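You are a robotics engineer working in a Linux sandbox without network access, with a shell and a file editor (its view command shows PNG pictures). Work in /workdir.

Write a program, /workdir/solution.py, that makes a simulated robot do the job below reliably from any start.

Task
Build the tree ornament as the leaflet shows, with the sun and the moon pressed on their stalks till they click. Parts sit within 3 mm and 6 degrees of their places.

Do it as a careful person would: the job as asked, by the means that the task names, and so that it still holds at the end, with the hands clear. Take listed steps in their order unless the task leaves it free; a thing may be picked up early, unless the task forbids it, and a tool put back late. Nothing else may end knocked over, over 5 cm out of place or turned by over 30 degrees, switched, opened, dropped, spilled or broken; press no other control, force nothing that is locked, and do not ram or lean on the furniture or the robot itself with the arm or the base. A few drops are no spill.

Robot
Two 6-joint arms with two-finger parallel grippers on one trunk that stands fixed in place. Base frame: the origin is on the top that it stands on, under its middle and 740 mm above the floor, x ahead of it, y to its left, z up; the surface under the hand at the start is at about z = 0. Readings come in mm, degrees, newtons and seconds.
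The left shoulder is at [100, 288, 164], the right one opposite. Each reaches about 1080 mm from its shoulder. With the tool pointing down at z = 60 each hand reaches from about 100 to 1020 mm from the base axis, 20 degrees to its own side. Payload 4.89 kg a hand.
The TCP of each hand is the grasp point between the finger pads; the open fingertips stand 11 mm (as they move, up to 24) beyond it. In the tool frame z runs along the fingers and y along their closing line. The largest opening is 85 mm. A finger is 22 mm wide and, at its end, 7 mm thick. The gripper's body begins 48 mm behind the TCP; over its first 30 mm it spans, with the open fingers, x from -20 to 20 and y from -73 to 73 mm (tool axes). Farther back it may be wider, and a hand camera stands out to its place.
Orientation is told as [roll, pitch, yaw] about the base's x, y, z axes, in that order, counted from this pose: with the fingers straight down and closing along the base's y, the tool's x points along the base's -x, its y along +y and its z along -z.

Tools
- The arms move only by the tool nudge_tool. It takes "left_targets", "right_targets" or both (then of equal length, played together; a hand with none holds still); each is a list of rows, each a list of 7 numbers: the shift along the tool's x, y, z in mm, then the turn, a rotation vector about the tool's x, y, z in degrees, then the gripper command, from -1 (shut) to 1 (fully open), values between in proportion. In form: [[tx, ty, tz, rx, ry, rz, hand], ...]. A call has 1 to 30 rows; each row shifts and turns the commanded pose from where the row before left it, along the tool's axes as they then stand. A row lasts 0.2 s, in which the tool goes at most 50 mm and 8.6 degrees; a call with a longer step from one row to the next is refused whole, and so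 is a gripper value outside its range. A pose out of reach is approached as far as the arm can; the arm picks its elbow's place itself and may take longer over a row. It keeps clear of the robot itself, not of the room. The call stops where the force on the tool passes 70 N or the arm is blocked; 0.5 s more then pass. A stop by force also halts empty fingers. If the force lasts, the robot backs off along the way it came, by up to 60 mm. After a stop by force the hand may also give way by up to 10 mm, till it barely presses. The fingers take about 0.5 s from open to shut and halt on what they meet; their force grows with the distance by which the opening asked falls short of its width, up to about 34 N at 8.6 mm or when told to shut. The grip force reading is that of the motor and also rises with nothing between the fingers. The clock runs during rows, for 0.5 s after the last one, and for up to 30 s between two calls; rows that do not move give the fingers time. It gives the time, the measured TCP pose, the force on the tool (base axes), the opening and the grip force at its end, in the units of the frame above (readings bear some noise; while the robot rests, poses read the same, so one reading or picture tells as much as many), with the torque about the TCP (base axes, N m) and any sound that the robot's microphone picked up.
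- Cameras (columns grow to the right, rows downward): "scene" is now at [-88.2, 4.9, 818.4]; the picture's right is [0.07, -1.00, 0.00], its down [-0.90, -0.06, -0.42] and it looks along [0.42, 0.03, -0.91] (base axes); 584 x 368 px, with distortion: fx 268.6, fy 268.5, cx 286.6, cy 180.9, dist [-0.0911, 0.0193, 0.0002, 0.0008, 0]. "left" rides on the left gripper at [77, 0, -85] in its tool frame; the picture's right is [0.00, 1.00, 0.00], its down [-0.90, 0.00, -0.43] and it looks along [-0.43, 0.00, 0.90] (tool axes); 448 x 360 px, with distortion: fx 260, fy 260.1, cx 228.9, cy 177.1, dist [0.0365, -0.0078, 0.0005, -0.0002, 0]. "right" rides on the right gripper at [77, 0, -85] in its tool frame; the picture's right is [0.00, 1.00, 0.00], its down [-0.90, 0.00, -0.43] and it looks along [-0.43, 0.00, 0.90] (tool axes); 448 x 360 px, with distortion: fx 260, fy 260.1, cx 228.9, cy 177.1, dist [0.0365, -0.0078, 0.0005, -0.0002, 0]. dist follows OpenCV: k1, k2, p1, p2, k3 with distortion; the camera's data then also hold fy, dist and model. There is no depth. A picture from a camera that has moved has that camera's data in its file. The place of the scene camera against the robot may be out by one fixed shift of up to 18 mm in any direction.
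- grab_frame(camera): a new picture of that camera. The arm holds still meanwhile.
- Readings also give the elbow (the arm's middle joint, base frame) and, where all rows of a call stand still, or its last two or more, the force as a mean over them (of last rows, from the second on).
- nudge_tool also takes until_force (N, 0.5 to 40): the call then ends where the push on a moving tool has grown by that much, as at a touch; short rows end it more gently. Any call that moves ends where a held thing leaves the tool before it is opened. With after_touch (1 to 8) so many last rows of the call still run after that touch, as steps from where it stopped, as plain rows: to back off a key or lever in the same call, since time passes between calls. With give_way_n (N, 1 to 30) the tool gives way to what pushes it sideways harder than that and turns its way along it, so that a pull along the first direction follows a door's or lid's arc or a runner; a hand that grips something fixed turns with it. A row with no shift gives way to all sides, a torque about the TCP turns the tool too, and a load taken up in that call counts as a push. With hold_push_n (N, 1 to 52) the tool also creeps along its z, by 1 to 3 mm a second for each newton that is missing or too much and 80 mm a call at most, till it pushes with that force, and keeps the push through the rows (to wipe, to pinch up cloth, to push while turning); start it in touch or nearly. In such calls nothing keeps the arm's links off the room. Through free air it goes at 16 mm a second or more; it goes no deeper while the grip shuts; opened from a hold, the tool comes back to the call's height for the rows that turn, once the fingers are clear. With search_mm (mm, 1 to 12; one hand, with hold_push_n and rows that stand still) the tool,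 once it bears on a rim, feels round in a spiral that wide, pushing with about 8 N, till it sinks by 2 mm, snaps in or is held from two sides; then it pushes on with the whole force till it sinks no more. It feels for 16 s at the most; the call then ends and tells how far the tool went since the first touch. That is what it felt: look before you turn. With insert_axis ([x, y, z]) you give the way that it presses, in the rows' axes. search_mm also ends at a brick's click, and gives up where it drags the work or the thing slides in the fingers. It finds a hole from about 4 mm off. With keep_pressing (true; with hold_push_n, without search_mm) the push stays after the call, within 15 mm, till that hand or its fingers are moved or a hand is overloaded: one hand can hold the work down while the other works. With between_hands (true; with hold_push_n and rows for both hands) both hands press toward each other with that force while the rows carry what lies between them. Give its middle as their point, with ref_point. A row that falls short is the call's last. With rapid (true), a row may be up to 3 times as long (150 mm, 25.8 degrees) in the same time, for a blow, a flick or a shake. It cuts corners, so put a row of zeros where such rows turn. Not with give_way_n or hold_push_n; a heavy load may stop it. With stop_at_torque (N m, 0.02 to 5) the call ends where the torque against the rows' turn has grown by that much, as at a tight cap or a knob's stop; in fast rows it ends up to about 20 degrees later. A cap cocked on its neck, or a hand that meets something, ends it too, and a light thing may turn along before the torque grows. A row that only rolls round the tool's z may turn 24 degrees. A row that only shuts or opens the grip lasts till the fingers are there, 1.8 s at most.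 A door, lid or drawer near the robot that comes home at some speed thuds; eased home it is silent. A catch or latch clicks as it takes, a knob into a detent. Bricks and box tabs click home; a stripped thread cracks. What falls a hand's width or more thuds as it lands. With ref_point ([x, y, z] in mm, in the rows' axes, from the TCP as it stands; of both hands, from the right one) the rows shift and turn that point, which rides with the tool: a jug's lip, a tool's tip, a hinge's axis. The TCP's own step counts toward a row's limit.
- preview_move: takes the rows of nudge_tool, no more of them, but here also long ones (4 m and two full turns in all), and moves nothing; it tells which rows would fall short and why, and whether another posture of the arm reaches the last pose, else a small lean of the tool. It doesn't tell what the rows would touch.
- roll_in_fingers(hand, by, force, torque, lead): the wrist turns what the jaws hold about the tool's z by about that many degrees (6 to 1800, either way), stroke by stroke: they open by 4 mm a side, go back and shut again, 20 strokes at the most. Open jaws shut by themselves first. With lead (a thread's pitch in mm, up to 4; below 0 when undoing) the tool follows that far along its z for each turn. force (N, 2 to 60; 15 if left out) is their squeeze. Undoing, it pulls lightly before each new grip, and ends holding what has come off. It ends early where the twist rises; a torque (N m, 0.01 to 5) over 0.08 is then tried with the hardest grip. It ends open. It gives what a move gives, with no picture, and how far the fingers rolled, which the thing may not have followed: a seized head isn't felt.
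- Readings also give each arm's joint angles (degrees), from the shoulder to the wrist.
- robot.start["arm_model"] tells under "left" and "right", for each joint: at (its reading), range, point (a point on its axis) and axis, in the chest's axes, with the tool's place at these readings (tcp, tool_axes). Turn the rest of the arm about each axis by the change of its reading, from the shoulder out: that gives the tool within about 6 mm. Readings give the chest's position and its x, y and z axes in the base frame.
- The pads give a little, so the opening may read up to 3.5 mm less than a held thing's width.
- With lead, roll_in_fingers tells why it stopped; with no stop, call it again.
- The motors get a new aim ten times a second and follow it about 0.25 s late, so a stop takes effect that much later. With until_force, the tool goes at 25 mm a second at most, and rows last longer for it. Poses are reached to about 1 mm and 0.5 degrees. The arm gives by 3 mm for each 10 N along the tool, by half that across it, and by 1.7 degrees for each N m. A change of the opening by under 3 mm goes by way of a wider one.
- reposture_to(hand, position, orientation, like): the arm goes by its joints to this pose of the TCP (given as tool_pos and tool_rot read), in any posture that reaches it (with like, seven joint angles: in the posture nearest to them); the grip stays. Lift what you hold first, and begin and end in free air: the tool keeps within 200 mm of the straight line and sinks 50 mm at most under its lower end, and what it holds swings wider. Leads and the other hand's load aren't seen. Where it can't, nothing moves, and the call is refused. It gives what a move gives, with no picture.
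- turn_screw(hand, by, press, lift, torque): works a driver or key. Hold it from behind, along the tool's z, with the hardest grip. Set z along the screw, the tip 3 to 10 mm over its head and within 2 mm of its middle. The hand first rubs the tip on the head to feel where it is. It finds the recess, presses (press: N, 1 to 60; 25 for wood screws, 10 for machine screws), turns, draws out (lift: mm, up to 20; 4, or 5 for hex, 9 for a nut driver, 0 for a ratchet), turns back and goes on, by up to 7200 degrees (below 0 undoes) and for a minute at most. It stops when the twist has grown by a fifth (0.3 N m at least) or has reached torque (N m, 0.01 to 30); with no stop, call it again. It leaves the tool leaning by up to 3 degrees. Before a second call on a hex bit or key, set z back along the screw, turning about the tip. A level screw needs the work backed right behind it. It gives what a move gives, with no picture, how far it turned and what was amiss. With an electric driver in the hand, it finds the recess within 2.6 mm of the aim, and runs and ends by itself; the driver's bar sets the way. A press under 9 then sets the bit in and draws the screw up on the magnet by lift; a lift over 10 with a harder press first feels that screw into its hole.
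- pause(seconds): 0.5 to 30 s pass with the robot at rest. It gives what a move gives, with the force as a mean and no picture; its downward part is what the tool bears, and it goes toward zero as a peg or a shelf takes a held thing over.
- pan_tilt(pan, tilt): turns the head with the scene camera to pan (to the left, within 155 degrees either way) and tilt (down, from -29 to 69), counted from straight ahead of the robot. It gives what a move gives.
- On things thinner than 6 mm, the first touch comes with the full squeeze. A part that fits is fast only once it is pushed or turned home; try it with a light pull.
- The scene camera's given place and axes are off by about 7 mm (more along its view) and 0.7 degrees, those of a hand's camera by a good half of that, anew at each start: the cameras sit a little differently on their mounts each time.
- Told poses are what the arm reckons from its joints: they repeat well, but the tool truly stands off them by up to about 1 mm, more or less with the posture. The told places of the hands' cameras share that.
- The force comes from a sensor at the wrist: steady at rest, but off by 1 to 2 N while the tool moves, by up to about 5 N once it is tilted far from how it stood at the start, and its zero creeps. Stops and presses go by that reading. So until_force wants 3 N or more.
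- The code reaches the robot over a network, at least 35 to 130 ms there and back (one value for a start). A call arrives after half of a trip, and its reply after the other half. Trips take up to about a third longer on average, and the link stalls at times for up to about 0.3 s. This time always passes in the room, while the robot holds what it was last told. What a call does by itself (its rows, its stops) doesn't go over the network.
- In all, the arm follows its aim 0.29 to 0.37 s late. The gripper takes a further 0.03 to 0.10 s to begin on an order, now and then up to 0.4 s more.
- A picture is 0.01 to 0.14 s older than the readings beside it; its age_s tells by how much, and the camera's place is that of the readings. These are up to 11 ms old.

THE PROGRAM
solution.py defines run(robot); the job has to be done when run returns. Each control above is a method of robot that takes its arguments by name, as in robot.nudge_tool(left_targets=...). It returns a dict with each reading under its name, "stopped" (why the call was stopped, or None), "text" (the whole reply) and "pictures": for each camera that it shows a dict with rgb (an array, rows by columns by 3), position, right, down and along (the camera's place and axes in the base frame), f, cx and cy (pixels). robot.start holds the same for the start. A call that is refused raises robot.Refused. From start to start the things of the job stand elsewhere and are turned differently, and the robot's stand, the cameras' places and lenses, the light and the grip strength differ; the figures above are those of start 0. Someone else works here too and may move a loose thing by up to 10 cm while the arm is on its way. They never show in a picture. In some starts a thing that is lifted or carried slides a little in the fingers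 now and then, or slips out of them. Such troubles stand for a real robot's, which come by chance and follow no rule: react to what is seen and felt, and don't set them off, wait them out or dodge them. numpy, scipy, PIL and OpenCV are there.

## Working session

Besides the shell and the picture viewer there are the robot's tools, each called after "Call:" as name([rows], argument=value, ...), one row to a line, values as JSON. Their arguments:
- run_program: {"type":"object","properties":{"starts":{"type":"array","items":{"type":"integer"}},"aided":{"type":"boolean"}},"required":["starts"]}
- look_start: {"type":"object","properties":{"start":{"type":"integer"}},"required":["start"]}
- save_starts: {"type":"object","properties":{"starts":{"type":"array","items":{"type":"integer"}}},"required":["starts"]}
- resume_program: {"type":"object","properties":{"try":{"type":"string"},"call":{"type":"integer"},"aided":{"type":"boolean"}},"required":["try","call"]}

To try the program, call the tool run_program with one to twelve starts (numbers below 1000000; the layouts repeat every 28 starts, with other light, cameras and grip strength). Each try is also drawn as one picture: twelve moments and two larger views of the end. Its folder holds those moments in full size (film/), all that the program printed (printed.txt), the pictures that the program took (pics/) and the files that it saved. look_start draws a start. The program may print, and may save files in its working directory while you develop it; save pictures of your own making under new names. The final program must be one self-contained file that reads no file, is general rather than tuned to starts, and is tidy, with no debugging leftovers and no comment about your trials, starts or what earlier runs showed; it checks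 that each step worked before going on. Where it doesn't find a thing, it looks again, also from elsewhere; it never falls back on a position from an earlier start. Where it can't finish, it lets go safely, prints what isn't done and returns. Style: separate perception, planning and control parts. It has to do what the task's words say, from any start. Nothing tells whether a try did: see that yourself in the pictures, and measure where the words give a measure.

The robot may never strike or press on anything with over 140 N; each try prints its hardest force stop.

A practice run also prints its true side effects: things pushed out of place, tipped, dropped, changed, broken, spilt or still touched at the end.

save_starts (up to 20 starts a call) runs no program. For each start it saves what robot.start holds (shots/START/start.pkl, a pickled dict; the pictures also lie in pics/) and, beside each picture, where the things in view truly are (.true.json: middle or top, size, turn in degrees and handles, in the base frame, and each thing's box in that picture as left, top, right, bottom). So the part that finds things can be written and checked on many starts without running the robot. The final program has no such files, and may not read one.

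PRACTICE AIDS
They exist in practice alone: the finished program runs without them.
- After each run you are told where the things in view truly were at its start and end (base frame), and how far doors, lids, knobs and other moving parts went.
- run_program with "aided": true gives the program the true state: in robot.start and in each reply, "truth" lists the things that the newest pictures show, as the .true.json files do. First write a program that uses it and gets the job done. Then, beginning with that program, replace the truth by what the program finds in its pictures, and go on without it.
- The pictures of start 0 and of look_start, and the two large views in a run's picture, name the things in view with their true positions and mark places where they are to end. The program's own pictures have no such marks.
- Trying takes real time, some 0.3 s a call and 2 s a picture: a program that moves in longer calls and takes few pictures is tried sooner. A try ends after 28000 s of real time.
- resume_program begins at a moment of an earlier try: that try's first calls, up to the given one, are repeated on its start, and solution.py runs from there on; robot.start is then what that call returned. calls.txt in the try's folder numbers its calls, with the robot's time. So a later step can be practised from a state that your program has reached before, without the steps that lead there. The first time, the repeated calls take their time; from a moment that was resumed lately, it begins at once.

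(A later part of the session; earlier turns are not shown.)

```bash
cd /workdir; cat src/e_planning.py src/f_control.py
```

```text
# ======================================================================================
# Planning
# ======================================================================================

REST = np.array([-8.0, -15, 95, 80, 90, 0])     # joint angles that keep an arm out of the way
ALOFT = np.array([60.0, -25, 75, 50, 90, 0])    # the same with its shoulder drawn back from the table
FREE_GAP, WORK_GAP, TOUCH_GAP = 12.0, 1.5, 0.2  # the room kept on the way, at a part, and at a fallen part
HOVER = 28.0                                    # how high over its seat's rim a part waits
RUN_UP = 15.0                                   # how much higher the empty fingers wait
FINGER_ROOM = 8.0                               # how much wider than a part the fingers open
MEETING_PLACE = np.array([330.0, 0, 380])       # where one hand shows a part to the other
BACK_OFF = shift(-35 * Z)                       # how a hand leaves a part that the other has taken
ATTITUDES = leaning(ALL_ROUND, range(-96, 97, 12))


def tilt(tools):
    return angle_between(z_axis(tools), -Z)


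def drawn_back(tools, distance):
    """Tool poses moved upward, but square to the closing line, so that open fingers pass a part."""
    closing = tools[..., :3, 1]
    return shift(distance * unit(Z - closing[..., 2:] * closing)) @ tools


def working_gripper(width):
    """Spheres that cover the gripper as it shuts on a part or lets it go."""
    return np.unique(np.vstack([gripper_spheres(width + room) for room in (0, FINGER_ROOM)]), axis=0)


@dataclass
class Grasp:
    tool: np.ndarray
    width: float        # of the part between the fingers
    rise: float         # how far the tool is drawn back with it
    crosswise: bool


class Planner:
    """Chooses poses and ways for one arm among solids, while the other arm stands still."""
    SELF_GAP = 25.0         # the robot lets no arm come nearer to itself
    TRAVEL_COSTS = np.array([0.12, 0.03, 0.03, 0.05, 0.05, 0.04])       # for each degree of each joint

    def __init__(self, kinematics, joints, solids, other_arm, bias):
        self.kinematics, self.joints, self.solids = kinematics, joints, solids + MAST
        self.bias = bias        # a cost for turning the hand's camera that way
        self.other_arm = other_arm.copy()
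        self.other_arm[other_arm[:, 3] < 13, 3] -= self.SELF_GAP - 2        # but its fingers may be neared

    def room(self, joints, carried):
        """The least gap that the arm and what it carries leave, in each posture."""
        spheres = self.kinematics.spheres(joints, carried)[:, sum(Kinematics.SPHERES[:2]):]
        centres, radii = spheres[..., :3], spheres[..., 3]
        hand = slice(-len(carried) - sum(Kinematics.SPHERES[6:]), None)
        own = [(segment_distance(centres[:, hand], a[:, None], b[:, None]) - radii[:, hand]).min(axis=1) - radius
               for a, b, radius in self.kinematics.forward(joints)[1][:4]]
        distances, nearest = KDTree(self.other_arm[:, :3]).query(centres, k=3)
        other = (distances - self.other_arm[nearest, 3] - radii[..., None]).min(axis=(1, 2))
        keels = 10 * gap_to(self.solids, self.kinematics.keels(joints), 0)      # they run true and need little room
        itself = np.min([*own, other], axis=0) - self.SELF_GAP
        return np.min([gap_to(self.solids, centres, radii), keels, itself], axis=0)

    def price(self, tools, costs, carried, gap, rise=0.0):
        """Costs of tool poses with travel and tightness added. A cost is infinite where the tool
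        lacks the gap as it is drawn back by the rise, or where cheaper poses will do."""
        joints, allowed = self.kinematics.inverse(tools)
        costs = costs + np.abs(joints - self.joints) @ self.TRAVEL_COSTS + tools[:, :3, 0] @ self.bias
        costs[~allowed] = np.inf
        order = np.argsort(costs)[:np.isfinite(costs).sum()]
        prices = np.full(len(tools), np.inf)
        for first in range(0, len(order), 200):
            live = order[first:first + 200]
            least = np.full(len(live), np.inf)
            for height in np.linspace(0, rise, 1 + int(np.ceil(rise / 14))):
                joints, allowed = self.kinematics.inverse(drawn_back(tools[live], height))
                least = np.minimum(least, self.room(joints, carried) * allowed)
                live, least = live[least >= gap], least[least >= gap]
            prices[live] = costs[live] + 30 * gap / least
            if np.isfinite(prices).sum() >= 10:
                break
        return prices

    def cheapest(self, tools, costs, carried, gap, rise=0.0):
        costs = self.price(tools, costs, carried, gap, rise)
        if np.isinf(costs.min()):
            raise Setback("there is no room for the hand")
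        return tools[costs.argmin()]

    @staticmethod
    def _facing(points, axis, targets, directions, attitudes=ATTITUDES):
        """Tool poses that bring points of the tool frame to targets, and by how many degrees an
        axis of that frame then misses the nearest of the directions."""
        tools = np.reshape(shift(targets)[..., None, :, :] @ attitudes @ shift(-points)[..., None, :, :], (-1, 4, 4))
        return tools, angle_between(tools[:, None, :3, :3] @ axis, directions).min(axis=1)

    def viewpoint(self, points, directions, distance, carried, screens):
        """A tool pose whose camera sees the points from about that far off, in one of the directions."""
        distances = distance + np.array([0, 50, 110])
        tools, misses = self._facing(CAMERA_PLACE + np.outer(distances, CLEAR_SIGHT), -CLEAR_SIGHT,
                                     points.mean(axis=0), directions)
        unseen = hidden(screens, apply(tools, [CAMERA_PLACE]), points).mean(axis=1)
        costs = misses + 0.1 * tilt(tools) + 0.2 * np.repeat(distances, len(ATTITUDES)) + 80 * unseen
        lowest = np.min(apply(tools, carried[:, :3])[..., 2] - carried[:, 3], axis=1)
        return self.cheapest(tools, np.where((misses < 75) & (lowest > 65), costs, np.inf), carried, FREE_GAP)

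    def display(self, shape, grip, carried):
        """A tool pose that shows a held part to the other hand, and the direction to see it from:
        a ball from below the fingertips, any other part from the side."""
        across = self.kinematics.side * Y
        middle, where = apply(grip, [shape.middle]), MEETING_PLACE - 40 * across
        if isinstance(shape, Ball):
            sideways = np.vstack([ATTITUDES @ turn(Z, spin) for spin in (90, -90)])
            tools, misses = self._facing(middle, Z, where, across, sideways)
            tool = self.cheapest(tools, misses - tilt(tools) / 4, carried, FREE_GAP)
            return tool, z_axis(tool)
        tools, misses = self._facing(middle, Y, where, np.array([across, -across]))
        return self.cheapest(tools, misses + 0.3 * tilt(tools), carried, FREE_GAP), across

    def offering(self, grip, carried):
        """A tool pose that holds a part crosswise and about upright, for the other hand to take."""
        tools = raised(shift(MEETING_PLACE), -110) @ turn(Z, ALL_ROUND) @ inv(grip)
        tools = np.vstack([tools @ turn(Z, spin) for spin in (0, -12, 12)])
        costs = angle_between(z_axis(tools), X + self.kinematics.side * Y) + angle_between(z_axis(tools @ grip), Z)
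        can_back_off = self.kinematics.inverse(tools @ BACK_OFF)[1]
        return self.cheapest(tools, np.where(can_back_off, costs, np.inf), carried, FREE_GAP)

    def placement(self, shape, grip, width, seats):
        """The best tool pose that holds a part in a seat (or in one of several), or None."""
        tools = np.reshape(seats[..., None, :, :] @ turn(Z, shape.turns) @ inv(grip), (-1, 4, 4))
        costs = np.where(tilt(tools) < 45, tilt(tools), np.inf)
        costs = self.price(tools, costs, working_gripper(width), WORK_GAP, shape.depth + HOVER)
        return tools[costs.argmin()] if np.isfinite(costs).any() else None

    def grasp(self, shape, pose, seat, rise):
        """The best way to take a part, or None. One that can also seat it comes first."""
        for kind, (width, tips) in enumerate(shape.grasps(pose)):
            tools = tips[(tilt(tips) < 70) & (np.abs(tips[:, 2, 1]) < 0.65)] @ shift(-fingertip(width) * Z)
            aside, _, beyond = apply(inv(tools) @ pose, [shape.middle])[:, 0].T
            costs = angle_between(z_axis(tools), -z_axis(pose)) + 0.3 * tilt(tools) + 2 * beyond + np.abs(aside)
            costs = self.price(tools, costs, working_gripper(width), TOUCH_GAP if kind else WORK_GAP, rise + RUN_UP)
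            ranked = tools[np.argsort(costs)[:min(20, np.isfinite(costs).sum())]]
            if len(ranked):
                seating = (tool for tool in ranked if self.placement(shape, inv(tool) @ pose, width, seat) is not None)
                return Grasp(next(seating, ranked[0]), width, rise, crosswise=kind > 0)
        return None

    def set_down(self, ball, grip, spots):
        """A tool pose that sets a ball on one of the spots with its flat as far down as may be."""
        tools, leans = self._facing(place(grip), z_axis(grip), spots, Z)
        heights = ball.radius * np.cos(np.maximum(np.arccos(ball.flat / ball.radius) - np.radians(leans), 0))
        crowding = 1500 / np.maximum(gap_to(self.solids, spots[:, None] + 70 * Z, 0), 1)
        costs = leans + np.repeat(crowding, len(ATTITUDES))
        costs[(tilt(tools) > 65) | (leans > angle_between(z_axis(grip), -Z) + 1)] = np.inf
        return self.cheapest(raised(tools, heights[:, None]), costs, working_gripper(ball.width), WORK_GAP, HOVER)

    def route(self, tool, carried):
        """Tool poses, one for each row, that lead round all obstacles to a pose."""
        ends = np.vstack([self.joints, self.kinematics.inverse(tool)[0]])
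        stops = self._stops(ends)
        nodes = np.vstack([ends, stops[self.room(stops, carried) > FREE_GAP / 3]])
        for gap in (FREE_GAP, FREE_GAP / 3):
            legs = self._shortest_way(nodes, carried, gap)
            if legs:
                return self._paced(*map(np.concatenate, zip(*legs)))
        raise Setback("there is no clear way for the arm")

    def _stops(self, ends):
        """Postures that a way may pass: above and round both ends, and high over the table."""
        offsets = np.vstack([np.outer((30, 70, 130, 200, 300), Z), 120 * bearing(np.arange(0, 360, 72), 50)])
        beside, allowed = self.kinematics.inverse(shift(offsets)[:, None] @ self.kinematics.forward(ends)[0])
        high = np.array([[pan, *REST[1:5], spin] for pan in (*ends[:, 0], 15) for spin in ends[:, 5]])
        rocked = [high[:4] + (0, lift, -lift, 0, 0, 0) for lift in (14, -27)]       # these lift the keels
        return np.vstack([beside[allowed], high, *rocked, (ends + high[[0, 3]]) / 2])

    def _shortest_way(self, nodes, carried, gap):
        """Postures and gaps along each leg from the first node to the second, or None. A leg is
        checked only when the shortest way wants it; next to a tight end it may be tight too."""
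        hands = apply(self.kinematics.forward(nodes)[0], [0 * Z, -Kinematics.HAND * Z])
        lengths = norm(hands[:, None] - hands, axis=-1).max(axis=-1) + norm(nodes[:, None] - nodes, axis=-1) / 2 + 20
        end_gaps, legs = np.clip(self.room(nodes[:2], carried), (-np.inf, 0), WORK_GAP) - 1, {}
        while len(legs) < 250:
            totals, previous = dijkstra(lengths, indices=0, return_predecessors=True)
            if np.isinf(totals[1]):
                break
            way = [(previous[1], 1)]
            while way[0][0] != 0:
                way.insert(0, (previous[way[0][0]], way[0][0]))
            if all(leg in legs for leg in way):
                return [legs[leg] for leg in way]
            a, b = next(leg for leg in way if leg not in legs)
            joints = np.linspace(nodes[a], nodes[b], 2 + int(lengths[a, b] / 6))
            legs[a, b] = joints, self.room(joints, carried)
            near_ends = np.min(end_gaps + norm(joints[:, None] - nodes[:2], axis=-1) / 2, axis=1)
            if np.any(legs[a, b][1] < np.minimum(gap, near_ends)):
                lengths[a, b] = lengths[b, a] = np.inf
        return None

    def _paced(self, joints, gaps):
        """Rows along a way: short where it is tight and toward the end, since the arm lags."""
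        tools = self.kinematics.forward(joints)[0]
        moved = norm(np.diff(apply(tools, [0 * Z, 100 * Z, CAMERA_PLACE]), axis=0), axis=-1).max(axis=1)
        turned = norm(rotation_vector(inv(tools[:-1]) @ tools[1:]), axis=1)
        to_go = np.cumsum(moved[::-1])[::-1]
        strides = np.minimum(np.clip(1.5 * gaps[1:], 10, 46), 6 + 0.7 * to_go)
        clock = np.r_[0, np.cumsum(np.maximum(moved / strides, turned / 8.3))]
        ticks = np.linspace(0, clock[-1], 2 + int(clock[-1]))[1:]
        return self.kinematics.forward(np.transpose([np.interp(ticks, clock, angles) for angles in joints.T]))[0]


# ======================================================================================
# Control
# ======================================================================================

class Arm:
    """Moves one arm and its gripper, and keeps track of the part that it holds."""
    MOST_ROWS = 30

    def __init__(self, robot, hand):
        self.robot, self.hand = robot, hand
        self.kinematics = Kinematics(hand, robot.start)
        self.load = None            # the part in the fingers
        self.grip = None            # its pose in the tool frame
        self.load_width = 0.0
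        self.sure_of_grip = False
        self._read(robot.start)
        self.asked_opening = min(self.opening, WIDE_OPEN)

    def _read(self, reply):
        roll, pitch, yaw = reply[f"{self.hand}_tool_rot"]
        turned = turn(Z, yaw) @ turn(Y, pitch) @ turn(X, roll)
        self.pose = shift(reply[f"{self.hand}_tool_pos"]) @ turned @ POINTING_DOWN
        self.joints = self.kinematics.inverse(self.pose)[0][0]
        self.opening = reply[f"{self.hand}_opening"]

    def carried(self):
        """Spheres in the tool frame that cover the gripper and its load."""
        if not self.load:
            return gripper_spheres(self.asked_opening)
        centres, radii = np.hsplit(self.load.shape.spheres, [3])
        return np.vstack([gripper_spheres(self.load_width), np.c_[apply(self.grip, centres), radii]])

    def holds_crosswise(self):
        return not isinstance(self.load.shape, Ball) and angle_between(z_axis(self.grip), -Z) > 55

    def spheres(self, joints=None):
        """Spheres that cover the arm and its gripper, as it stands or in another posture."""
        return self.kinematics.spheres(self.joints if joints is None else joints, gripper_spheres(self.opening))[0]

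    def follow(self, poses, **options):
        """Goes through tool poses, one in each row. Returns why it stopped early, or None."""
        steps = inv([self.pose, *poses[:-1]]) @ poses
        command = np.full(len(steps), 2 * self.asked_opening / WIDE_OPEN - 1)
        rows = np.c_[place(steps), rotation_vector(steps), command].tolist()
        for first in range(0, len(rows), self.MOST_ROWS):
            reply = self.robot.nudge_tool(**{f"{self.hand}_targets": rows[first:first + self.MOST_ROWS]}, **options)
            self._read(reply)
            if self.load:
                self._watch_load(reply)
            if reply["stopped"]:
                return reply["stopped"]
            if "out of reach" in reply["text"]:
                raise Setback(f"the {self.hand} arm cannot reach")
        return None

    def _watch_load(self, reply):
        part = self.load
        part.pose = self.pose @ self.grip
        part.clicked |= "snap" in reply["text"]
        if self.opening < self.load_width - 4.5:
            self.load, part.pose, part.last_place = None, None, place(self.pose)
            self.draw_back(max(BASE_TOP + HOVER + 2 * part.shape.middle[2] - part.last_place[2], 0))    # it may stand
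            raise Setback(f"the {part.name} slipped out of the fingers")

    def line(self, goal, stride, **options):
        """Goes straight to a tool pose in rows of about that length."""
        step = inv(self.pose) @ goal
        count = 1 + int(max(norm(place(step)) / stride, norm(rotation_vector(step)) / 4))
        shares = np.arange(1, count + 1) / count
        return self.follow(self.pose @ shift(np.outer(shares, place(step))) @ turn(rotation_vector(step), shares),
                           **options)

    def draw_back(self, distance):
        self.line(drawn_back(self.pose, distance), 8)

    def feel_for_hole(self, force):
        """Presses straight down and feels round till the held part sinks."""
        self.follow([self.pose] * 2, hold_push_n=force, search_mm=3, insert_axis=(-Z @ self.pose[:3, :3]).tolist())

    def release(self):
        self.load, self.asked_opening = None, self.load_width + FINGER_ROOM
        self.follow([self.pose])

    def lower_and_release(self, farthest):
        """Goes down till the load touches something, lets it go and draws back."""
        self.line(drawn_back(self.pose, -farthest), 3, until_force=4)
        self.release()
        self.draw_back(45)

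    def shut_on(self, part, grasp):
        self.load_width, self.asked_opening = grasp.width, 0.0
        self.follow([self.pose] * 2)
        if not -4.0 < self.opening - self.load_width < 2.0:
            self.release()
            raise Setback(f"the fingers did not shut on the {part.name}")
        self.load, self.grip, part.stands_in = part, inv(grasp.tool) @ part.pose, None


class Rig:
    """Both arms and the cameras. One arm moves at a time."""

    def __init__(self, robot, world):
        self.robot, self.world = robot, world
        self.arms = [Arm(robot, hand) for hand in HANDS]
        self.mounts = {camera: np.eye(4) for camera in ("scene", *HANDS)}
        self.bias = np.zeros(3)     # makes the plans of a new attempt differ from the last

    def other(self, arm):
        return self.arms[1 - self.arms.index(arm)]

    def nearest_arm(self, point):
        return min(self.arms, key=lambda arm: norm(arm.kinematics.shoulder - point))

    def planner(self, arm, *without, other_at=None):
        solids = self.world.solids(arm.load, *without)
        return Planner(arm.kinematics, arm.joints, solids, self.other(arm).spheres(other_at), self.bias)

    def travel(self, arm, tool):
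        if arm.follow(self.planner(arm).route(tool, arm.carried())):
            raise Setback(f"the {arm.hand} arm was stopped on its way")

    def park(self, arm, posture=REST):
        if np.abs(arm.joints - posture)[:5].max() > 3:
            self.travel(arm, arm.kinematics.forward(posture)[0][0])

    def give_room(self, arm, posture=REST):
        self.park(self.other(arm), posture)

    def view(self, camera):
        picture = self.robot.grab_frame(camera=camera)["pictures"][camera]
        return View(picture, self.mounts[camera], np.vstack([arm.spheres() for arm in self.arms]))

    def look(self, arm, points, directions, distance, subject=None):
        """Takes a hand's camera to see points from about that far off, in one of the directions."""
        carried = arm.carried() if arm.load else np.vstack([arm.carried(), gripper_spheres(WIDE_OPEN)])
        screens = self.world.solids(subject, arm.load) + MAST
        self.travel(arm, self.planner(arm).viewpoint(points, directions, distance, carried, screens))
        if not arm.load:
            arm.asked_opening = WIDE_OPEN
        arm.follow([arm.pose])
        return self.view(arm.hand)

    def look_round(self, arm, points, directions, distance, count, spacing, subject):
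        """Views of points from up to so many of the directions, that many degrees apart."""
        views = []
        while len(views) < count and len(directions):
            views.append(self.look(arm, points, directions, distance, subject))
            angles = angle_between(directions, views[-1].eye - points.mean(axis=0))
            directions = directions[angles > max(spacing, angles.min())]
        return views
```

```bash
cd /workdir; cat src/g_job.py
```

```text
# ======================================================================================
# The job
# ======================================================================================

class Surveyor:
    """Takes the cameras where they are needed and keeps the world model true."""

    def __init__(self, rig, world):
        self.rig, self.world = rig, world
        self.sure_of_kit = False

    def fit(self, thing, views, *slacks, guesses=(), mount_slack=FIXED):
        """A thing's pose as the views show it, within the first slack that makes its outline fit."""
        solids = self.world.solids(thing) + MAST
        for slack in slacks:
            fits = [fit_outline(views, thing.shape, guess, slack, solids, mount_slack)
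                    for guess in guesses or [thing.pose]]
            pose, agreement = max(fits, key=lambda fit: fit[1])
            if agreement > thing.shape.agreement:
                return pose
        raise Setback(f"the {thing.name} is not where it was expected")

    def refine(self, thing, views, *slacks, **options):
        self.world.move(thing, self.fit(thing, views, *slacks, **options))

    def overviews(self):
        """Views of the table: the scene camera's, then the hand cameras' from one place after another."""
        for arm in self.rig.arms:
            self.rig.park(arm)
        yield self.rig.view("scene")
        for arm in self.rig.arms:
            for x, y, azimuth in ((200, 330, 0), (430, 300, 180), (400, 60, 180), (90, 130, 0)):
                point = np.array([x, -arm.kinematics.side * y, BASE_TOP + 5])
                self.rig.give_room(arm)
                with suppress(Setback):
                    yield self.rig.look(arm, point[None], bearing(azimuth, 20), 330)

    def survey(self):
        """Finds the kit and the leaflet, and calibrates the cameras on the kit."""
        world = self.world
        self.rig.robot.pan_tilt(pan=0, tilt=66)
        overviews = self.overviews()
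        scene = next(overviews)
        self.spot_large(world.leaflet, scene)
        if not any(self.spot_large(world.base, view) for view in chain([scene], overviews)):
            raise Setback("the ornament base was not found")
        if world.board.pose is None:
            world.move(world.board, world.base.pose)
        for arm in self.rig.arms:
            self.calibrate(arm)
        self.refine(world.board, [scene], FIXED, mount_slack=SCENE_MOUNT)
        self.rig.mounts["scene"] = scene.mount
        self.spot_large(world.leaflet, scene)
        for part in world.parts:
            if part.pose is None:
                part.pose = next(iter(self.sightings(part, scene)), None)
        self.sure_of_kit = True

    def spot_large(self, thing, view):
        """Takes a rough pose for the base or the leaflet from a view. Returns whether it shows there."""
        poses = spot(view, thing.shape, MAST)
        if poses:
            self.world.move(thing, poses[0])
        return bool(poses)

    def calibrate(self, arm):
        """Fits a hand camera's mount, the base's pose and the board's to views from several sides."""
        base, side = self.world.base, arm.kinematics.side
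        self.rig.give_room(arm)
        views = [self.rig.look(arm, apply(base.pose, [45 * Z]), bearing(180, 20), 290)]
        self.spot_large(base, views[0])
        views += [self.rig.look(arm, apply(base.pose, [45 * Z]), bearing(side * azimuth, slant), 230)
                  for azimuth, slant in ((-100, 50), (170, 40), (70, 25))]
        self.refine(base, views, SPOTTED, mount_slack=HAND_MOUNT)
        self.rig.mounts[arm.hand] = views[0].mount
        self.refine(self.world.board, views, MEASURED, 5 * SPOTTED, guesses=[self.world.board.pose, base.pose])

    def check_base(self, arm):
        """Corrects the base's pose from where a hand now is. If it has moved, a new survey is due."""
        base, expected = self.world.base, self.world.base.pose
        self.sure_of_kit = False
        self.refine(base, [self.rig.view(arm.hand)], MEASURED)
        self.sure_of_kit = norm(place(base.pose - expected)[:2]) < 2.2

    def check_unmoved(self, arm, part):
        """Makes sure, as far as a hand's camera now sees it, that a part still lies where it did."""
        view = self.rig.view(arm.hand)
        if len(view.visible_outline(part.shape, part.pose, self.world.solids(part))[0]) > 30:
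            self.fit(part, [view], MEASURED)

    def look_round(self, arm, part, directions, count, spacing=0):
        """Close views of a part from up to so many of the directions, that many degrees apart."""
        points = apply(part.pose, part.shape.spheres[:, :3])
        return self.rig.look_round(arm, points, directions, 160 + norm(np.ptp(points, axis=0)) / 3, count, spacing, part)

    def measure(self, arm, part, *slacks, **options):
        """Looks closely at a part from several sides and corrects its pose."""
        if part.is_loose_ball():
            views = self.look_round(arm, part, bearing(ALL_ROUND, 56), 3, 70)
        else:
            views = self.look_round(arm, part, part.shape.sightlines(part.pose), 2, 50)
        self.refine_part(part, views, *slacks, **options)

    def refine_part(self, part, views, *slacks, **options):
        """Corrects a part's pose from views. Returns whether they show which way round it is."""
        if not isinstance(part.shape, Ball):
            self.refine(part, views, *slacks, **options)
            return True
        self.refine(part, views, *(slack * (1, 1, 1, 0, 0, 0) for slack in slacks))
        socket = find_socket(views, part.shape, place(part.pose), self.world.solids(part))
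        if socket is not None:
            part.pose = shift(place(part.pose)) @ turn_onto(-Z, socket)
        return socket is not None

    def sightings(self, ball, view):
        """Poses in which a view seems to show a ball lying."""
        return spot(view, ball.shape, self.world.solids(ball) + MAST, self.world.surface)

    def visit(self, part):
        """Measures a part with the nearer hand; a loose ball first from above, since it may have moved."""
        arm = self.rig.nearest_arm(place(part.pose))
        self.rig.give_room(arm)
        if part.is_loose_ball():
            poses = self.sightings(part, self.rig.look(arm, place(part.pose)[None], Z, 230, part))
            if not poses:
                raise Setback(f"the {part.name} is not where it was expected")
            if norm(place(poses[0] - part.pose)) > 6:
                part.pose = poses[0]
            self.measure(arm, part, LYING)
        elif part.stands_in is self.world.board:
            self.measure(arm, part, STANDING, DISTURBED)
        else:
            not_on_its_head = [pose for pose in part.shape.lookalikes(part.pose) if z_axis(pose) @ Z > -0.8]
            self.measure(arm, part, DISTURBED, 2 * DISTURBED, guesses=not_on_its_head)

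    def search_round(self, part, centre):
        """Poses near a place in which views from high up show a long part, the likeliest first."""
        world, shape, arm = self.world, part.shape, self.rig.nearest_arm(centre)
        self.rig.give_room(arm)
        views = self.rig.look_round(arm, np.array([[*centre[:2], 50]]), bearing(ALL_ROUND, 35), 300, 4, 35, part)
        solids = world.solids(part) + MAST
        known = [solid for thing in (world.leaflet, *world.parts) if thing is not part for solid in thing.solids()]
        homes = [home for home in (world.holder(part), world.seat(part)) if norm((place(home) - centre)[:2]) < 120]
        guesses = [*homes, *locate(views, shape, centre, solids, known)]
        fits = sorted((fit_outline(views, shape, guess, DISTURBED, solids) for guess in guesses), key=lambda fit: -fit[1])
        return [pose for pose, agreement in fits if agreement > 0.85 * shape.agreement]

    def whereabouts(self, part):
        """Poses that a part may have: the last known one, then what looks at the whole table suggest."""
        board = self.world.board
        if part.pose is not None:
            part.last_place = place(part.pose)
            yield part.pose
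        if part.stands_in is board:
            self.survey()
            yield part.pose
        if isinstance(part.shape, Ball):
            for view in self.overviews():
                yield from self.sightings(part, view)
            return
        part.pose = self.world.holder(part)     # the arms keep clear of it there, in case it fell back
        for centre in (part.last_place, *apply(board.pose, World.SEARCH_SPOTS)):
            with suppress(Setback):
                yield from self.search_round(part, centre)

    def find(self, part):
        """Measures a part where it was last seen, or else searches the table for it."""
        for pose in self.whereabouts(part):
            last_known = part.pose, part.clicked, part.stands_in
            if pose is not part.pose:
                part.pose, part.clicked, part.stands_in = pose, False, None
            with suppress(Setback):
                return self.visit(part)
            part.pose, part.clicked, part.stands_in = last_known
        self.sure_of_kit = False
        raise Setback(f"the {part.name} was not found")

    def inspect_grip(self, arm):
        """Shows a held part to the other hand's camera to learn how it sits in the fingers."""
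        part, other = arm.load, self.rig.other(arm)
        tool, front = self.rig.planner(arm).display(part.shape, arm.grip, arm.carried())
        self.rig.travel(arm, tool)
        views = self.look_round(other, part, front + np.outer((0.65, -0.65), tool[:3, 0]), 2)
        slack = DISTURBED if isinstance(part.shape, Ball) else DISPLAYED
        arm.sure_of_grip = self.refine_part(part, views, slack, 3 * slack)
        seen = inv(arm.pose) @ part.pose
        under_a_pad = turn(X, 90)       # where a ball's socket is if it does not show
        arm.grip = shift(place(seen) * (1, 0, 1)) @ (attitude(seen) if arm.sure_of_grip else under_a_pad)
        self.rig.give_room(arm)


class Builder:
    """Takes each part to its seat and sees that it sits there."""
    ATTEMPTS = 12

    def __init__(self, robot):
        self.world = World()
        self.rig = Rig(robot, self.world)
        self.surveyor = Surveyor(self.rig, self.world)
        self.troubles = Setback, robot.Refused

    def take(self, arm, part, grasp):
        """Takes a part from above, from where it lies or stands or out of the other hand, and lifts it."""
        giver, tool = self.rig.other(arm), grasp.tool
        arm.asked_opening = grasp.width + FINGER_ROOM
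        self.rig.travel(arm, drawn_back(tool, grasp.rise + RUN_UP))
        if part.is_loose_ball():
            self.surveyor.check_unmoved(arm, part)
        try:
            if arm.line(drawn_back(tool, 12), 8, until_force=8) or arm.line(tool, 4, until_force=8):
                raise Setback(f"the fingers met something on their way to the {part.name}")
            if grasp.crosswise:
                arm.line(drawn_back(tool, -3), 1, until_force=4)        # down to what it lies on
            arm.shut_on(part, grasp)
            arm.sure_of_grip = self.world.stands_true(part) and not giver.load
            if giver.load:
                giver.release()
                giver.line(giver.pose @ BACK_OFF, 8)
        finally:
            arm.draw_back(grasp.rise)

    def pick(self, part):
        """Takes a part with the nearer arm if it can, else with the farther one. Returns that arm."""
        shape, seat, near = part.shape, self.world.seat(part), self.rig.nearest_arm(place(part.pose))
        over_seat = norm(place(part.pose - seat)[:2]) < 10
        rise = HOVER + max(HOLE_DEPTH, shape.depth * over_seat)
        for arm, posture in ((near, REST), (self.rig.other(near), REST), (self.rig.other(near), ALOFT)):
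            grasp = self.rig.planner(arm, part, other_at=posture).grasp(shape, part.pose, seat, rise)
            if grasp:
                self.rig.give_room(arm, posture)
                if arm is not near:
                    planned_for = part.pose
                    self.surveyor.measure(arm, part, MEASURED)
                    grasp.tool = shift(place(part.pose - planned_for)) @ grasp.tool
                self.take(arm, part, grasp)
                return arm
        raise Setback(f"no hand can get at the {part.name}")

    def hand_over(self, giver):
        """Passes a part that was taken crosswise to the other hand, upright. Returns that arm."""
        part, taker = giver.load, self.rig.other(giver)
        self.rig.give_room(giver)
        self.rig.travel(giver, self.rig.planner(giver).offering(giver.grip, giver.carried()))
        self.surveyor.measure(taker, part, DISTURBED, 3 * DISTURBED, guesses=part.shape.lookalikes(part.pose))
        giver.grip = inv(giver.pose) @ part.pose
        grasp = self.rig.planner(taker, part).grasp(part.shape, part.pose, self.world.seat(part), HOLE_DEPTH + HOVER)
        if not grasp or grasp.crosswise:
            self.rig.give_room(giver)
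            self.set_down(giver)
            raise Setback(f"the {taker.hand} hand cannot take over the {part.name}")
        self.take(taker, part, grasp)
        self.rig.give_room(taker)
        return taker

    def insert(self, arm, tool):
        """Lowers a held part into its seat by touch, and lets it go there."""
        part, shape = arm.load, arm.load.shape
        in_seat = inv(self.world.seat(part)) @ tool
        self.rig.travel(arm, raised(tool, shape.depth + HOVER))
        arm.line(raised(tool, shape.depth + HOVER), 4)
        self.surveyor.check_base(arm)
        tool = self.world.seat(part) @ in_seat
        arm.sure_of_grip = False
        try:
            self.push_home(arm, tool)
            arm.release()
            part.pose = self.world.seat(part)
        finally:
            arm.line(raised(tool, shape.depth + HOVER) if arm.load else drawn_back(arm.pose, 60), 10)

    @staticmethod
    def push_home(arm, tool):
        """Goes down to a tool pose till the held part bears in its seat; a ball, till it clicks."""
        part, shape = arm.load, arm.load.shape

        def stuck():
            return not part.clicked and place(arm.pose - tool)[2] > min(0.55 * shape.depth, 8)

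        arm.line(raised(tool, shape.depth + 12), 4, until_force=6)
        touched = arm.line(raised(tool, -10), 3 if shape.depth < 20 else 4, until_force=6)
        if stuck():
            arm.feel_for_hole(8)
        if stuck() or not (touched or part.clicked):
            raise Setback(f"the {part.name} did not go into its seat")
        if isinstance(shape, Ball) and not part.clicked:
            arm.line(raised(arm.pose, -8), 2, until_force=22)
            if not part.clicked:
                raise Setback(f"the {part.name} did not click")

    def set_down(self, arm):
        """Lets a held part go: a ball on a spare spot with its flat nearer the table, to be taken
        again; any other part in its holder, or lying if it is held crosswise."""
        part, planner = arm.load, self.rig.planner(arm)
        if isinstance(part.shape, Ball):
            tool = planner.set_down(part.shape, arm.grip, self.world.spare_spots())
        else:
            places = self.world.resting_places(part, lying=arm.holds_crosswise())
            tool = planner.placement(part.shape, arm.grip, arm.load_width, places)
        if tool is None:
            raise Setback(f"there is no place for the {part.name}")
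        self.rig.travel(arm, drawn_back(tool, HOLDER_HEIGHT + HOVER))
        arm.lower_and_release(HOLDER_HEIGHT + HOVER + (10 if arm.holds_crosswise() else 2))

    def deliver(self, arm):
        """Seats a held part and measures it there. One that cannot be seated as it is held is set down."""
        part = arm.load

        def placement():
            return self.rig.planner(arm).placement(part.shape, arm.grip, arm.load_width, self.world.seat(part))

        tool = placement()
        if tool is not None and not arm.sure_of_grip:
            self.surveyor.inspect_grip(arm)
            tool = placement()
        if tool is None:
            self.set_down(arm)
            raise Setback(f"the {part.name} has to be taken another way")
        self.insert(arm, tool)
        self.surveyor.measure(arm, part, INSERTED)

    def attempt(self, part):
        """Takes a part, from wherever it is now, to its seat."""
        if not self.surveyor.sure_of_kit:
            self.surveyor.survey()
        arm = next((arm for arm in self.rig.arms if arm.load is part), None)
        if arm is None:
            self.surveyor.find(part)
            if self.world.sits(part):
                return
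            arm = self.pick(part)
        self.deliver(self.hand_over(arm) if arm.holds_crosswise() else arm)
        if not self.world.sits(part):
            raise Setback(f"the {part.name} does not sit right")

    def mount(self, part):
        for count in range(self.ATTEMPTS):
            self.rig.bias = min(count, 2) * 5 * bearing(CHANCE.uniform(0, 360), 90)
            try:
                self.attempt(part)
            except self.troubles as trouble:
                print(f"Trying again: {trouble}.")
            else:
                part.stands_in = self.world.base
                return
        raise Setback(f"the {part.name} could not be seated")

    def clear_hands(self):
        """Sets down whatever is still held and takes both arms out of the way."""
        for arm in sorted(self.rig.arms, key=lambda arm: arm.load is not None):
            with suppress(*self.troubles):
                if arm.load:
                    self.set_down(arm)
            with suppress(*self.troubles):
                if arm.load:
                    arm.lower_and_release(place(arm.pose)[2])
                self.rig.park(arm)


def run(robot):
    builder = Builder(robot)
    world = builder.world
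    try:
        for part in world.parts:
            builder.mount(part)
    except Setback as setback:
        print(f"Giving up: {setback}.")
    builder.clear_hands()
    missing = [part.name for part in world.parts if part.stands_in is not world.base]
    print(f"Not done: {', '.join(missing)}." if missing else "The ornament is built.")
```

```bash
cd /workdir; cat dev/wrap.py; cat dev/mocks.sh; cat dev/sum.py; awk 'length>120 {print FILENAME": "FNR": "length}' src/*.py; python -m pyflakes --version 2>&1 | head -1; ls
```

```text
# ---- development logging (not part of the final program) ----
import sys as _s, pickle as _p, time as _t, traceback as _tb, re as _re
np.set_printoptions(precision=1, suppress=True, linewidth=200)
_LOG = open('log.txt', 'w'); _S = dict(t=0, truth=[], n=0, k=0, rig=None, pic=0); _REC = []
def _log(*a): _LOG.write(' '.join(map(str, (_S['k'], f"{_S['t']:.0f}s", *a))) + '\n'); _LOG.flush()
_print = print
def print(*a): _log('PRINT', *a); _print(*a)
_NAMES = {'short stalk': 'short walnut', 'long stalk': 'long walnut', 'moon': 'white moon', 'sun': 'orange sun', 'short wooden half': 'short wooden', 'right wooden half': 'tall', 'left wooden half': 'tall', 'teal resin half': 'teal', 'left resin half': 'green', 'right resin half': 'green', 'ornament base': 'blue orn', 'parts board': 'ornament parts'}
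def _vs(thing):
    if thing.pose is None or thing.name not in _NAMES: return ''
    sh = thing.shape; m = (sh.radius - sh.flat) / 2 * Z if isinstance(sh, Ball) else sh.middle if isinstance(sh, Piece) else (2, 0, 28) if isinstance(sh, Base) else (0, 0, 15)
    c = apply(thing.pose, [m])[0]; T = [t for t in _S['truth'] if t['name'].startswith(_NAMES[thing.name])]
    s = f'{thing.name} {c} tilt {angle_between(z_axis(thing.pose), Z):.1f}'
    if T: t = min(T, key=lambda t: norm(t['centre'] - c)); s += f" ERR {c - t['centre']} ttilt {t['tilt']}"
    return s
class _Robot:
    def __init__(s, r): s.r = r; s.start = r.start; s.Refused = r.Refused
    def __getattr__(s, name):
        def call(**k):
            o = getattr(s.r, name)(**k); _S['k'] += 1; _S['t'] = o.get('time', _S['t']); _S['truth'] = o.get('truth', _S['truth']); _S['o'] = o
            if name == 'grab_frame': _S['pic'] += 1
            return o
        return call
_read = Arm._read
def _r(self, o):
    _read(self, o)
    if o is not _S.get('o'): return
    h = self.hand; st = [f.name for f in _tb.extract_stack()[-6:-2] if not f.name.startswith('_')]
    ex = ' '.join(l for l in o['text'].split('\n') if not l.startswith(('time', 'left_', 'right_', 'chest', 'head', 'left joints', 'right joints')))
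    ex = _re.sub(r'\((left|right) hand\): |; the commanded pose.*', '', ex).replace('the force on the tool changed by as much as was asked', 'TOUCH')
    if self.load: self.load.pose = self.pose @ self.grip
    _log(h[0], '.'.join(st[-3:]), place(self.pose), 'F', np.array(o[h + '_ft_force']), 'op', o[h + '_opening'], o[h + '_grip_force'], _vs(self.load) if self.load else '', ex)
Arm._read = _r
_vi = View.__init__
def _v(self, picture, mount, spheres): _vi(self, picture, mount, spheres); self.n = _S['pic']; _REC.append(('view', self.n, mount, spheres.astype(np.float32)))
View.__init__ = _v
def _sol(solids): return np.array([np.r_[s.pose.ravel(), s.half, s.radius] for s in solids], np.float32)
def _nm(shape): return next((k for k, v in globals().items() if v is shape), type(shape).__name__)
_fit = fit_outline
def fit_outline(views, shape, pose, slack, solids, mount_slack=FIXED):
    _REC.append(('fit', _S['k'], [v.n for v in views], _nm(shape), pose, slack, _sol(solids), mount_slack, _S['truth']))
    p, a = _fit(views, shape, pose, slack, solids, mount_slack)
    _log('FIT', _nm(shape), [v.n for v in views], f'agree {a:.2f} moved', place(p - pose), rotation_vector(p @ inv(pose)), *(['mount', place(views[0].mount), rotation_vector(views[0].mount)] if np.any(mount_slack) else []))
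    return p, a
_ref = Surveyor.refine
def _rf(self, thing, *a, **k): r = _ref(self, thing, *a, **k); _log('SEEN', _vs(thing)); return r
Surveyor.refine = _rf
_spot = spot
def spot(view, shape, solids, *a, **k):
    r = _spot(view, shape, solids, *a, **k); _REC.append(('spot', _S['k'], view.n, _nm(shape), view.mount, _sol(solids))); _log('SPOT', _nm(shape), view.n, *[place(p).round() for p in r]); return r
_sock = find_socket
def find_socket(*a):
    r = _sock(*a); _log('SOCKET', None if r is None else f'{angle_between(r, -Z):.0f}'); return r
_run = run
def run(robot):
    try: _run(_Robot(robot))
    except Exception: _log(_tb.format_exc()); raise
    finally: _log('CPU', round(_t.process_time())); _p.dump(_REC, open('rec.dat', 'wb'))
#!/bin/bash
# mocks.sh jitter drop starts...
export OMP_NUM_THREADS=1 OPENBLAS_NUM_THREADS=1
j=$1; d=$2; shift; shift; a=("$@"); h=$(( (${#a[@]}+1)/2 ))
python dev/mock.py $j $d ${a[@]:0:$h} > /tmp/a.txt & python dev/mock.py $j $d ${a[@]:$h} > /tmp/b.txt; wait; cat /tmp/a.txt /tmp/b.txt | sed 's/Not done.*//; s/Trying again: //g; s/the [a-z ]* slipped out of the fingers.//; s/Giving up.*/FAIL/; s/the [a-z]* has to be taken another way.//g; s/ [sl]s:[lr]12>12//' | cut -c1-300
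import sys,glob,re,numpy as np
np.set_printoptions(precision=1,suppress=True)
num=lambda s:np.array([float(x) for x in s.split()])
for d in sorted(sum((glob.glob(f'/workdir/runs/{a}*') for a in sys.argv[1:]),[]),key=lambda d:(d.split('_')[0],int(d.split('start')[-1].split('_')[0]))):
    L=open(d+'/log.txt').read().split('\n'); out=[]; last=None; fmax=0; amin=1; emax=0
    for l in L:
        k=l.split(' ')[0]
        m=re.search(r' F \[(.*?)\] op',l)
        if m:
            fmax=max(fmax,np.linalg.norm(num(m[1]))); e=re.search(r'op \S+ \S+ (.*?) \[.*ERR \[(.*?)\] ttilt (\d+)',l)
            if e:
                v=num(e[2])
                if np.linalg.norm(v)-(last[1] if last and last[0]==e[1] else 0)>2.5 and np.linalg.norm(v)<60: out.append(f'{k}:slide({e[1]} {v} {l.split()[3].split(".",1)[-1]})')
                if np.linalg.norm(v)<60: last=e[1],np.linalg.norm(v)
            if 'feel_for' in l: out.append(f'{k}:search')
            for w in ('leant','blocked','passed its limit','thud','out of reach','left the'):
                if w in l: out.append(f'{k}:{w.upper()}')
        if 'PRINT' in l and 'is built' not in l: out.append(k+':'+l.split('PRINT ')[1].replace('Trying again: the ','')[:70].replace('slipped out of the fingers.','SLIP').replace('Trying again: ',''))
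        m=re.search(r'FIT (\S+) .* agree (\S+)',l)
        if m and .5<=float(m[2])<.56 and m[1]!='Board': out.append(f'{k}:fit({m[1]} {m[2]})')
        m=re.search(r'SEEN (.*?) \[.*ERR \[(.*?)\]',l)
        if m and (np.linalg.norm(num(m[2])[:2])>2 or abs(num(m[2])[2])>3): out.append(f'{k}:err({m[1]} {num(m[2])})')
        if 'Error' in l: out.append(l)
    print(d.split('/')[-1],' '.join(L[-2].split()),'OK' if any('is built' in l for l in L) else 'FAIL',f'F{fmax:.0f}',*out[:22])
src/g_job.py: 94: 121
src/g_job.py: 145: 122
python3.13: No module named pyflakes
dev
pics
runs
shots
solution.py
src
src_v15
start0
tr.py
v
```

```bash
cd /workdir; cat dev/mock.py; ls tries 2>/dev/null | tail -30; df -h . | tail -1
```

```text
# kinematic mock: planning feasibility with perfect perception
exec(open('/workdir/dev/lib.py').read())
import traceback,warnings; warnings.simplefilter('ignore')
class Mock:
    class Refused(Exception): pass
    def __init__(s,n,jitter=0):
        s.start=pickle.load(open(f'/workdir/shots/{n}/start.pkl','rb')); T=truth(n); s.w=w=World(); s.t=0; s.pics=0; s.ev=[]; s.rng=rng=np.random.default_rng(n+100*jitter)
        w.board.pose=w.base.pose=shift(T['B']); L=T['ornament leaflet']; w.leaflet.pose=shift((*L['centre'][:2],0))@turn(Z,L['yaw']+90)@shift(-92*X); w.move(w.board,w.board.pose)
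        for p in w.parts:
            if p.pose is None:
                t=T['orange sun ball' if p.name=='sun' else 'white moon ball']; c=np.array(t['centre'],float); tl=t['tilt']; c[2]-=(tl<20)
                while jitter:
                    c=np.array(t['centre'])+np.r_[rng.uniform(-80,80,2),0]; tl=rng.choice([0,90,130,170]); c[2]=w.ground(c)+(p.shape.radius if tl else p.shape.flat)
                    if gap_to(w.solids()+MAST,c[None]+6*Z,p.shape.radius)>1 and min(norm((c-k.shoulder)[:2]) for k in KIN.values())>120: break
                p.pose=shift(c)@turn(Z,rng.uniform(0,360))@turn(Y,tl if tl>20 else 0)
        s.T={h:Arm(s,h).pose for h in HANDS}; s.op={h:85. for h in HANDS}; s.held={}
    def rep(s,stopped=None,text=''):
        o=dict(stopped=stopped,text=text,time=s.t)
        for h in HANDS:
            o[h+'_tool_pos']=place(s.T[h]).copy(); o[h+'_tool_rot']=Rotation.from_matrix((s.T[h]@POINTING_DOWN)[:3,:3]).as_euler('xyz',degrees=True); o[h+'_opening']=s.op[h]; o[h+'_ft_force']=[0,0,0]
        return o
    def pan_tilt(s,**k): return s.rep()
    def pause(s,seconds): s.t+=seconds; return s.rep()
    def nudge_tool(s,**k):
        h='left' if 'left_targets' in k else 'right'; s.t+=.6; rows=k[h+'_targets']; assert 0<len(rows)<=30
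        for r in np.array(rows):
            assert norm(r[:3])<=50 and norm(r[3:6])<=8.6 and abs(r[6])<=1,r
            s.t+=max(.2,norm(r[:3])/25 if 'until_force' in k else 0); s.T[h]=s.T[h]@shift(r[:3])@turn(r[3:6]); op=(r[6]+1)*42.5
            if op<1 and h not in s.held and s.op[h]>1:
                was=s.op[h]; s.op[h]=0
                gp=lambda p:gap_to(p.solids(),apply(s.T[h],[(x,0,fingertip(was-8)-3) for x in (-10,0,10)]),0)
                for p in sorted(s.w.parts,key=gp):
                    if gp(p)<4:
                        g=inv(s.T[h])@p.pose; s.held[h]=p,g; s.op[h]=was-8; s.ev.append(f'{p.name[0]}{p.name.split()[-1][0] if " " not in p.name else p.name.split()[1][0]}:{h[0]}{tilt(s.T[h]):.0f}'+(f'w{was-8:.0f}' if abs(was-8-p.shape.width)>1 else '')); break
            elif op>=1:
                s.op[h]=op
                if h in s.held:
                    p,g=s.held.pop(h); s.ev[-1]+=f'>{tilt(s.T[h]):.0f}'
                    if isinstance(p.shape,Ball) and p.pose[2,2]>.86: p.pose=shift(place(p.pose))
            if h in s.held:
                p,g=s.held[h]; p.pose=s.T[h]@g; d=place(p.pose-s.w.base.pose@p.seat)
                if p.name in getattr(s,'drop',()) and s.rng.random()<.07:
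                    s.drop=(); s.held.pop(h); s.op[h]=0; c0=place(p.pose).copy(); sc=10
                    while True:
                        sc+=1; c=c0+s.rng.normal(size=3)*sc; c[2]=s.w.ground(c); p.pose=shift(c)@turn(Z,s.rng.uniform(0,360))@p.shape.lying; P=apply(p.pose,p.shape.spheres[:,:3])
                        if gap_to(s.w.solids(p)+MAST,P,0)>2.5 and np.ptp(s.w.ground(P))<2: break
                    s.ev.append(f'DROP{(c-place(s.w.board.pose)).round()}'); return s.rep('left')
                if k.get('until_force')==4:
                    P=apply(p.pose,p.shape.spheres[:,:3]); lo=(P[:,2]-(p.shape.radius-1 if isinstance(p.shape,Ball) else 0)-s.w.ground(P)).min()
                    if lo<0: s.T[h]=raised(s.T[h],-lo); p.pose=s.T[h]@g; return s.rep('force')
                if 'until_force' in k and norm(d[:2])<2 and d[2]<0:
                    s.T[h]=raised(s.T[h],-d[2]); p.pose=s.T[h]@g; return s.rep('force','snap' if isinstance(p.shape,Ball) else '')
        return s.rep()
class FV:
    def __init__(s,eye): s.eye=eye; s.mount=np.eye(4)
    def visible_outline(s,*a): return [np.zeros(40)]
def _view(self,c): R.pics+=1; return FV(np.array([-88,0,818.]) if c=='scene' else apply(R.T[c],[CAMERA_PLACE])[0])
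Rig.view=_view
def same(shape): return [t for t in (R.w.board,R.w.base,R.w.leaflet,*R.w.parts) if t.shape is shape or type(t.shape) is type(shape) and not isinstance(shape,Piece)]
def fit_outline(views,shape,pose,slack,solids,mount_slack=None):
    t=min(same(shape),key=lambda t:norm(place(t.pose-pose))); d=norm(place(t.pose-pose))
    return (shift(place(t.pose))@attitude(pose) if isinstance(shape,Ball) else t.pose.copy()),float(d<15)
def spot(view,shape,solids,surface=None,yaws=None): return [shift(place(t.pose)) if isinstance(shape,Ball) else t.pose for t in same(shape) if not isinstance(shape,(Half,Stalk)) or t.pose[2,2]<.5]
def locate(views,shape,centre,solids,known): return [t.pose for t in same(shape) if t.pose[2,2]<.5]
def find_socket(views,ball,centre,solids):
    d=-z_axis(same(ball)[0].pose)
    if any(p.shape is ball and abs(g[1,2])>.75 for p,g in R.held.values()): return None
    if R.held: R.ev[-1]+='I'
    return d if any(unit(v.eye-centre)@d>.45 for v in views) else None
if __name__=='__main__':
    jit=int(sys.argv[1]); drop=sys.argv[2]
    for n in map(int,sys.argv[3:]):
        R=Mock(n,jit); t0=time.time()
        if drop!='-': R.drop=(R.w.parts[int(R.rng.integers(10)) if drop=='r' else int(drop)].name,)
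        out=[]; import builtins
        print=lambda *a: out.append(' '.join(map(str,a))+('@'+'.'.join(f.name for f in traceback.extract_tb(sys.exc_info()[2])[2:]) if 'there is no' in a[0] else ''))
        try: run(R)
        except Exception: out.append(' '.join(traceback.format_exc().split())[-220:])
        print=builtins.print
        print(n,f'sim {R.t:.0f} cpu {time.time()-t0:.0f} pics {R.pics}',*[e for e in R.ev if not e.endswith(('l0>0','r0>0'))],*dict.fromkeys(o for o in out if 'is built' not in o),flush=True)
/dev/vda        252G  3.0G   79G   4% /
```

```bash
cd /workdir; ls runs | tail -14 | tr '\n' ' '; echo; grep -nE "FIT (LONG|SHORT)_STALK|PRINT|SEEN (long|short) stalk" runs/019_start14*/log.txt | cut -c1-150 | head -70
```

```text
018_start11 018_start12 018_start13 018_start18 018_start26 018_start6 019_start11 019_start13 019_start14 019_start15 019_start19 019_start26 019_start27 019_start3 
43:35 57s FIT SHORT_STALK [10, 11] agree 0.82 moved [ 0.2 -0.  -0.5] [ 0.1 -0.  -0. ]
44:35 57s SEEN short stalk [195.  316.   65.9] tilt 0.1 ERR [ 0.   1.  -0.1] ttilt 0
62:53 87s FIT SHORT_STALK [13, 14] agree 0.94 moved [-0.1 -0.  -0.6] [-0.  -0.1 -0. ]
63:53 87s SEEN short stalk [277.2 -26.6  77. ] tilt 0.2 ERR [ 0.2  1.4 -0. ] ttilt 0
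70:61 106s FIT LONG_STALK [15, 16] agree 0.79 moved [-0.2 -0.5 -0.8] [ 0.1 -0.1  0. ]
71:61 106s SEEN long stalk [ 195.4 -274.4   85.8] tilt 0.1 ERR [ 0.4  0.6 -0.2] ttilt 0
80:69 121s PRINT Trying again: the long stalk slipped out of the fingers.
89:81 137s FIT LONG_STALK [17, 18, 19, 20] agree 0.72 moved [ 2.2 -1.7 -1.6] [ 1.2 -1.1 -0.4]
90:81 137s FIT LONG_STALK [17, 18, 19, 20] agree 0.29 moved [ 2.2 -0.2  3.1] [-3.  -0.2 -2.1]
91:81 137s FIT LONG_STALK [17, 18, 19, 20] agree 0.36 moved [ -9.  -11.5  10.2] [-3.5 -1.   5.6]
92:81 137s FIT LONG_STALK [17, 18, 19, 20] agree 0.21 moved [-1.5 -2.   5.8] [ 0.8  1.6 -0.8]
93:81 137s FIT LONG_STALK [17, 18, 19, 20] agree 0.57 moved [ -1.4  -7.1 -10.4] [ 1.2 -4.   1.7]
98:87 159s FIT LONG_STALK [21, 22] agree 0.42 moved [ 5.9  7.7 -2.8] [-2.8  1.8  0.8]
99:87 159s FIT LONG_STALK [21, 22] agree 0.44 moved [ 0.5 -1.9 -1. ] [3.2 1.9 1.4]
100:87 159s FIT LONG_STALK [21, 22] agree 0.57 moved [10.1 19.5 -2.5] [-3.5 10.1  0.1]
101:87 159s FIT LONG_STALK [21, 22] agree 0.55 moved [2.7 3.  5.7] [-2.6  0.7  1.3]
102:87 159s SEEN long stalk [341.  -56.9  27.4] tilt 80.2 ERR [ 8.  11.1  5.4] ttilt 92
115:101 190s FIT LONG_STALK [23, 24] agree 0.57 moved [-4.1 11.5  1.9] [ 5.  -6.2 -0.4]
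116:101 190s FIT LONG_STALK [23, 24] agree 0.45 moved [-7.  -9.8 13.5] [ 6.4 -3.9 -0.4]
117:101 190s SEEN long stalk [318.8   4.7 342.9] tilt 8.0 ERR [ -9.2   8.7 -12.1] ttilt 172
121:104 198s PRINT Trying again: the fingers met something on their way to the long stalk.
128:112 211s FIT LONG_STALK [25, 26] agree 0.50 moved [ 2.9 -0.1  3.5] [-4.2  6.2 -0.4]
129:112 211s FIT LONG_STALK [25, 26] agree 0.23 moved [  9.1 -12.3   0.7] [-5.7  3.6  0. ]
130:112 211s SEEN long stalk [340.6   6.1 345. ] tilt 7.2 ERR [-1.4 12.1 -9. ] ttilt 174
145:128 247s FIT LONG_STALK [27, 28] agree 0.80 moved [-11.4   0.3  13.5] [-0.1 -0.9 -0. ]
146:128 247s SEEN long stalk [317.5 -39.7 393. ] tilt 1.1 ERR [0.5 0.3 6. ] ttilt 179
160:142 268s FIT LONG_STALK [30, 31] agree 0.89 moved [-0.4  0.1  2.3] [-0.6  4.   0. ]
161:142 268s SEEN long stalk [281.7  69.3  99.1] tilt 4.0 ERR [0.7 0.3 2.1] ttilt 176
162:142 268s PRINT Trying again: the long stalk does not sit right.
168:149 281s FIT LONG_STALK [32, 33] agree 0.83 moved [0.6 1.2 2. ] [-0.5 -0.  -5.3]
169:149 281s SEEN long stalk [282.4  70.6 101.1] tilt 4.1 ERR [1.4 1.6 4.1] ttilt 176
188:168 311s FIT LONG_STALK [35, 36] agree 0.74 moved [0.1 0.6 3.5] [-0.1  0.1 -0. ]
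189:168 311s SEEN long stalk [277.4  70.  100.5] tilt 0.2 ERR [0.4 2.  3.5] ttilt 180
190:168 311s PRINT Trying again: the long stalk does not sit right.
195:174 318s FIT LONG_STALK [37, 38] agree 0.80 moved [-0.2 -0.3  9.4] [0.1 0.1 6.9]
196:174 318s SEEN long stalk [277.3  69.6 109.9] tilt 0.2 ERR [ 0.3  1.6 12.9] ttilt 180
210:186 353s PRINT Trying again: the long stalk did not go into its seat.
216:193 367s FIT LONG_STALK [40, 41] agree 0.93 moved [ 0.2 -0.  -1.7] [-0.   0.2  0. ]
217:193 367s SEEN long stalk [329.5  40.2 378. ] tilt 0.3 ERR [ 0.5  0.2 10. ] ttilt 180
227:201 395s PRINT Trying again: the long stalk did not go into its seat.
233:208 409s FIT LONG_STALK [43, 44] agree 0.95 moved [ 1.9 -0.   0.2] [ 0.1 -1.2  0. ]
234:208 409s SEEN long stalk [329.8  40.8 379.6] tilt 1.3 ERR [-0.2  0.8  9.6] ttilt 179
244:216 440s PRINT Trying again: the long stalk did not go into its seat.
245:216 440s PRINT FAILED the long stalk could not be seated
```

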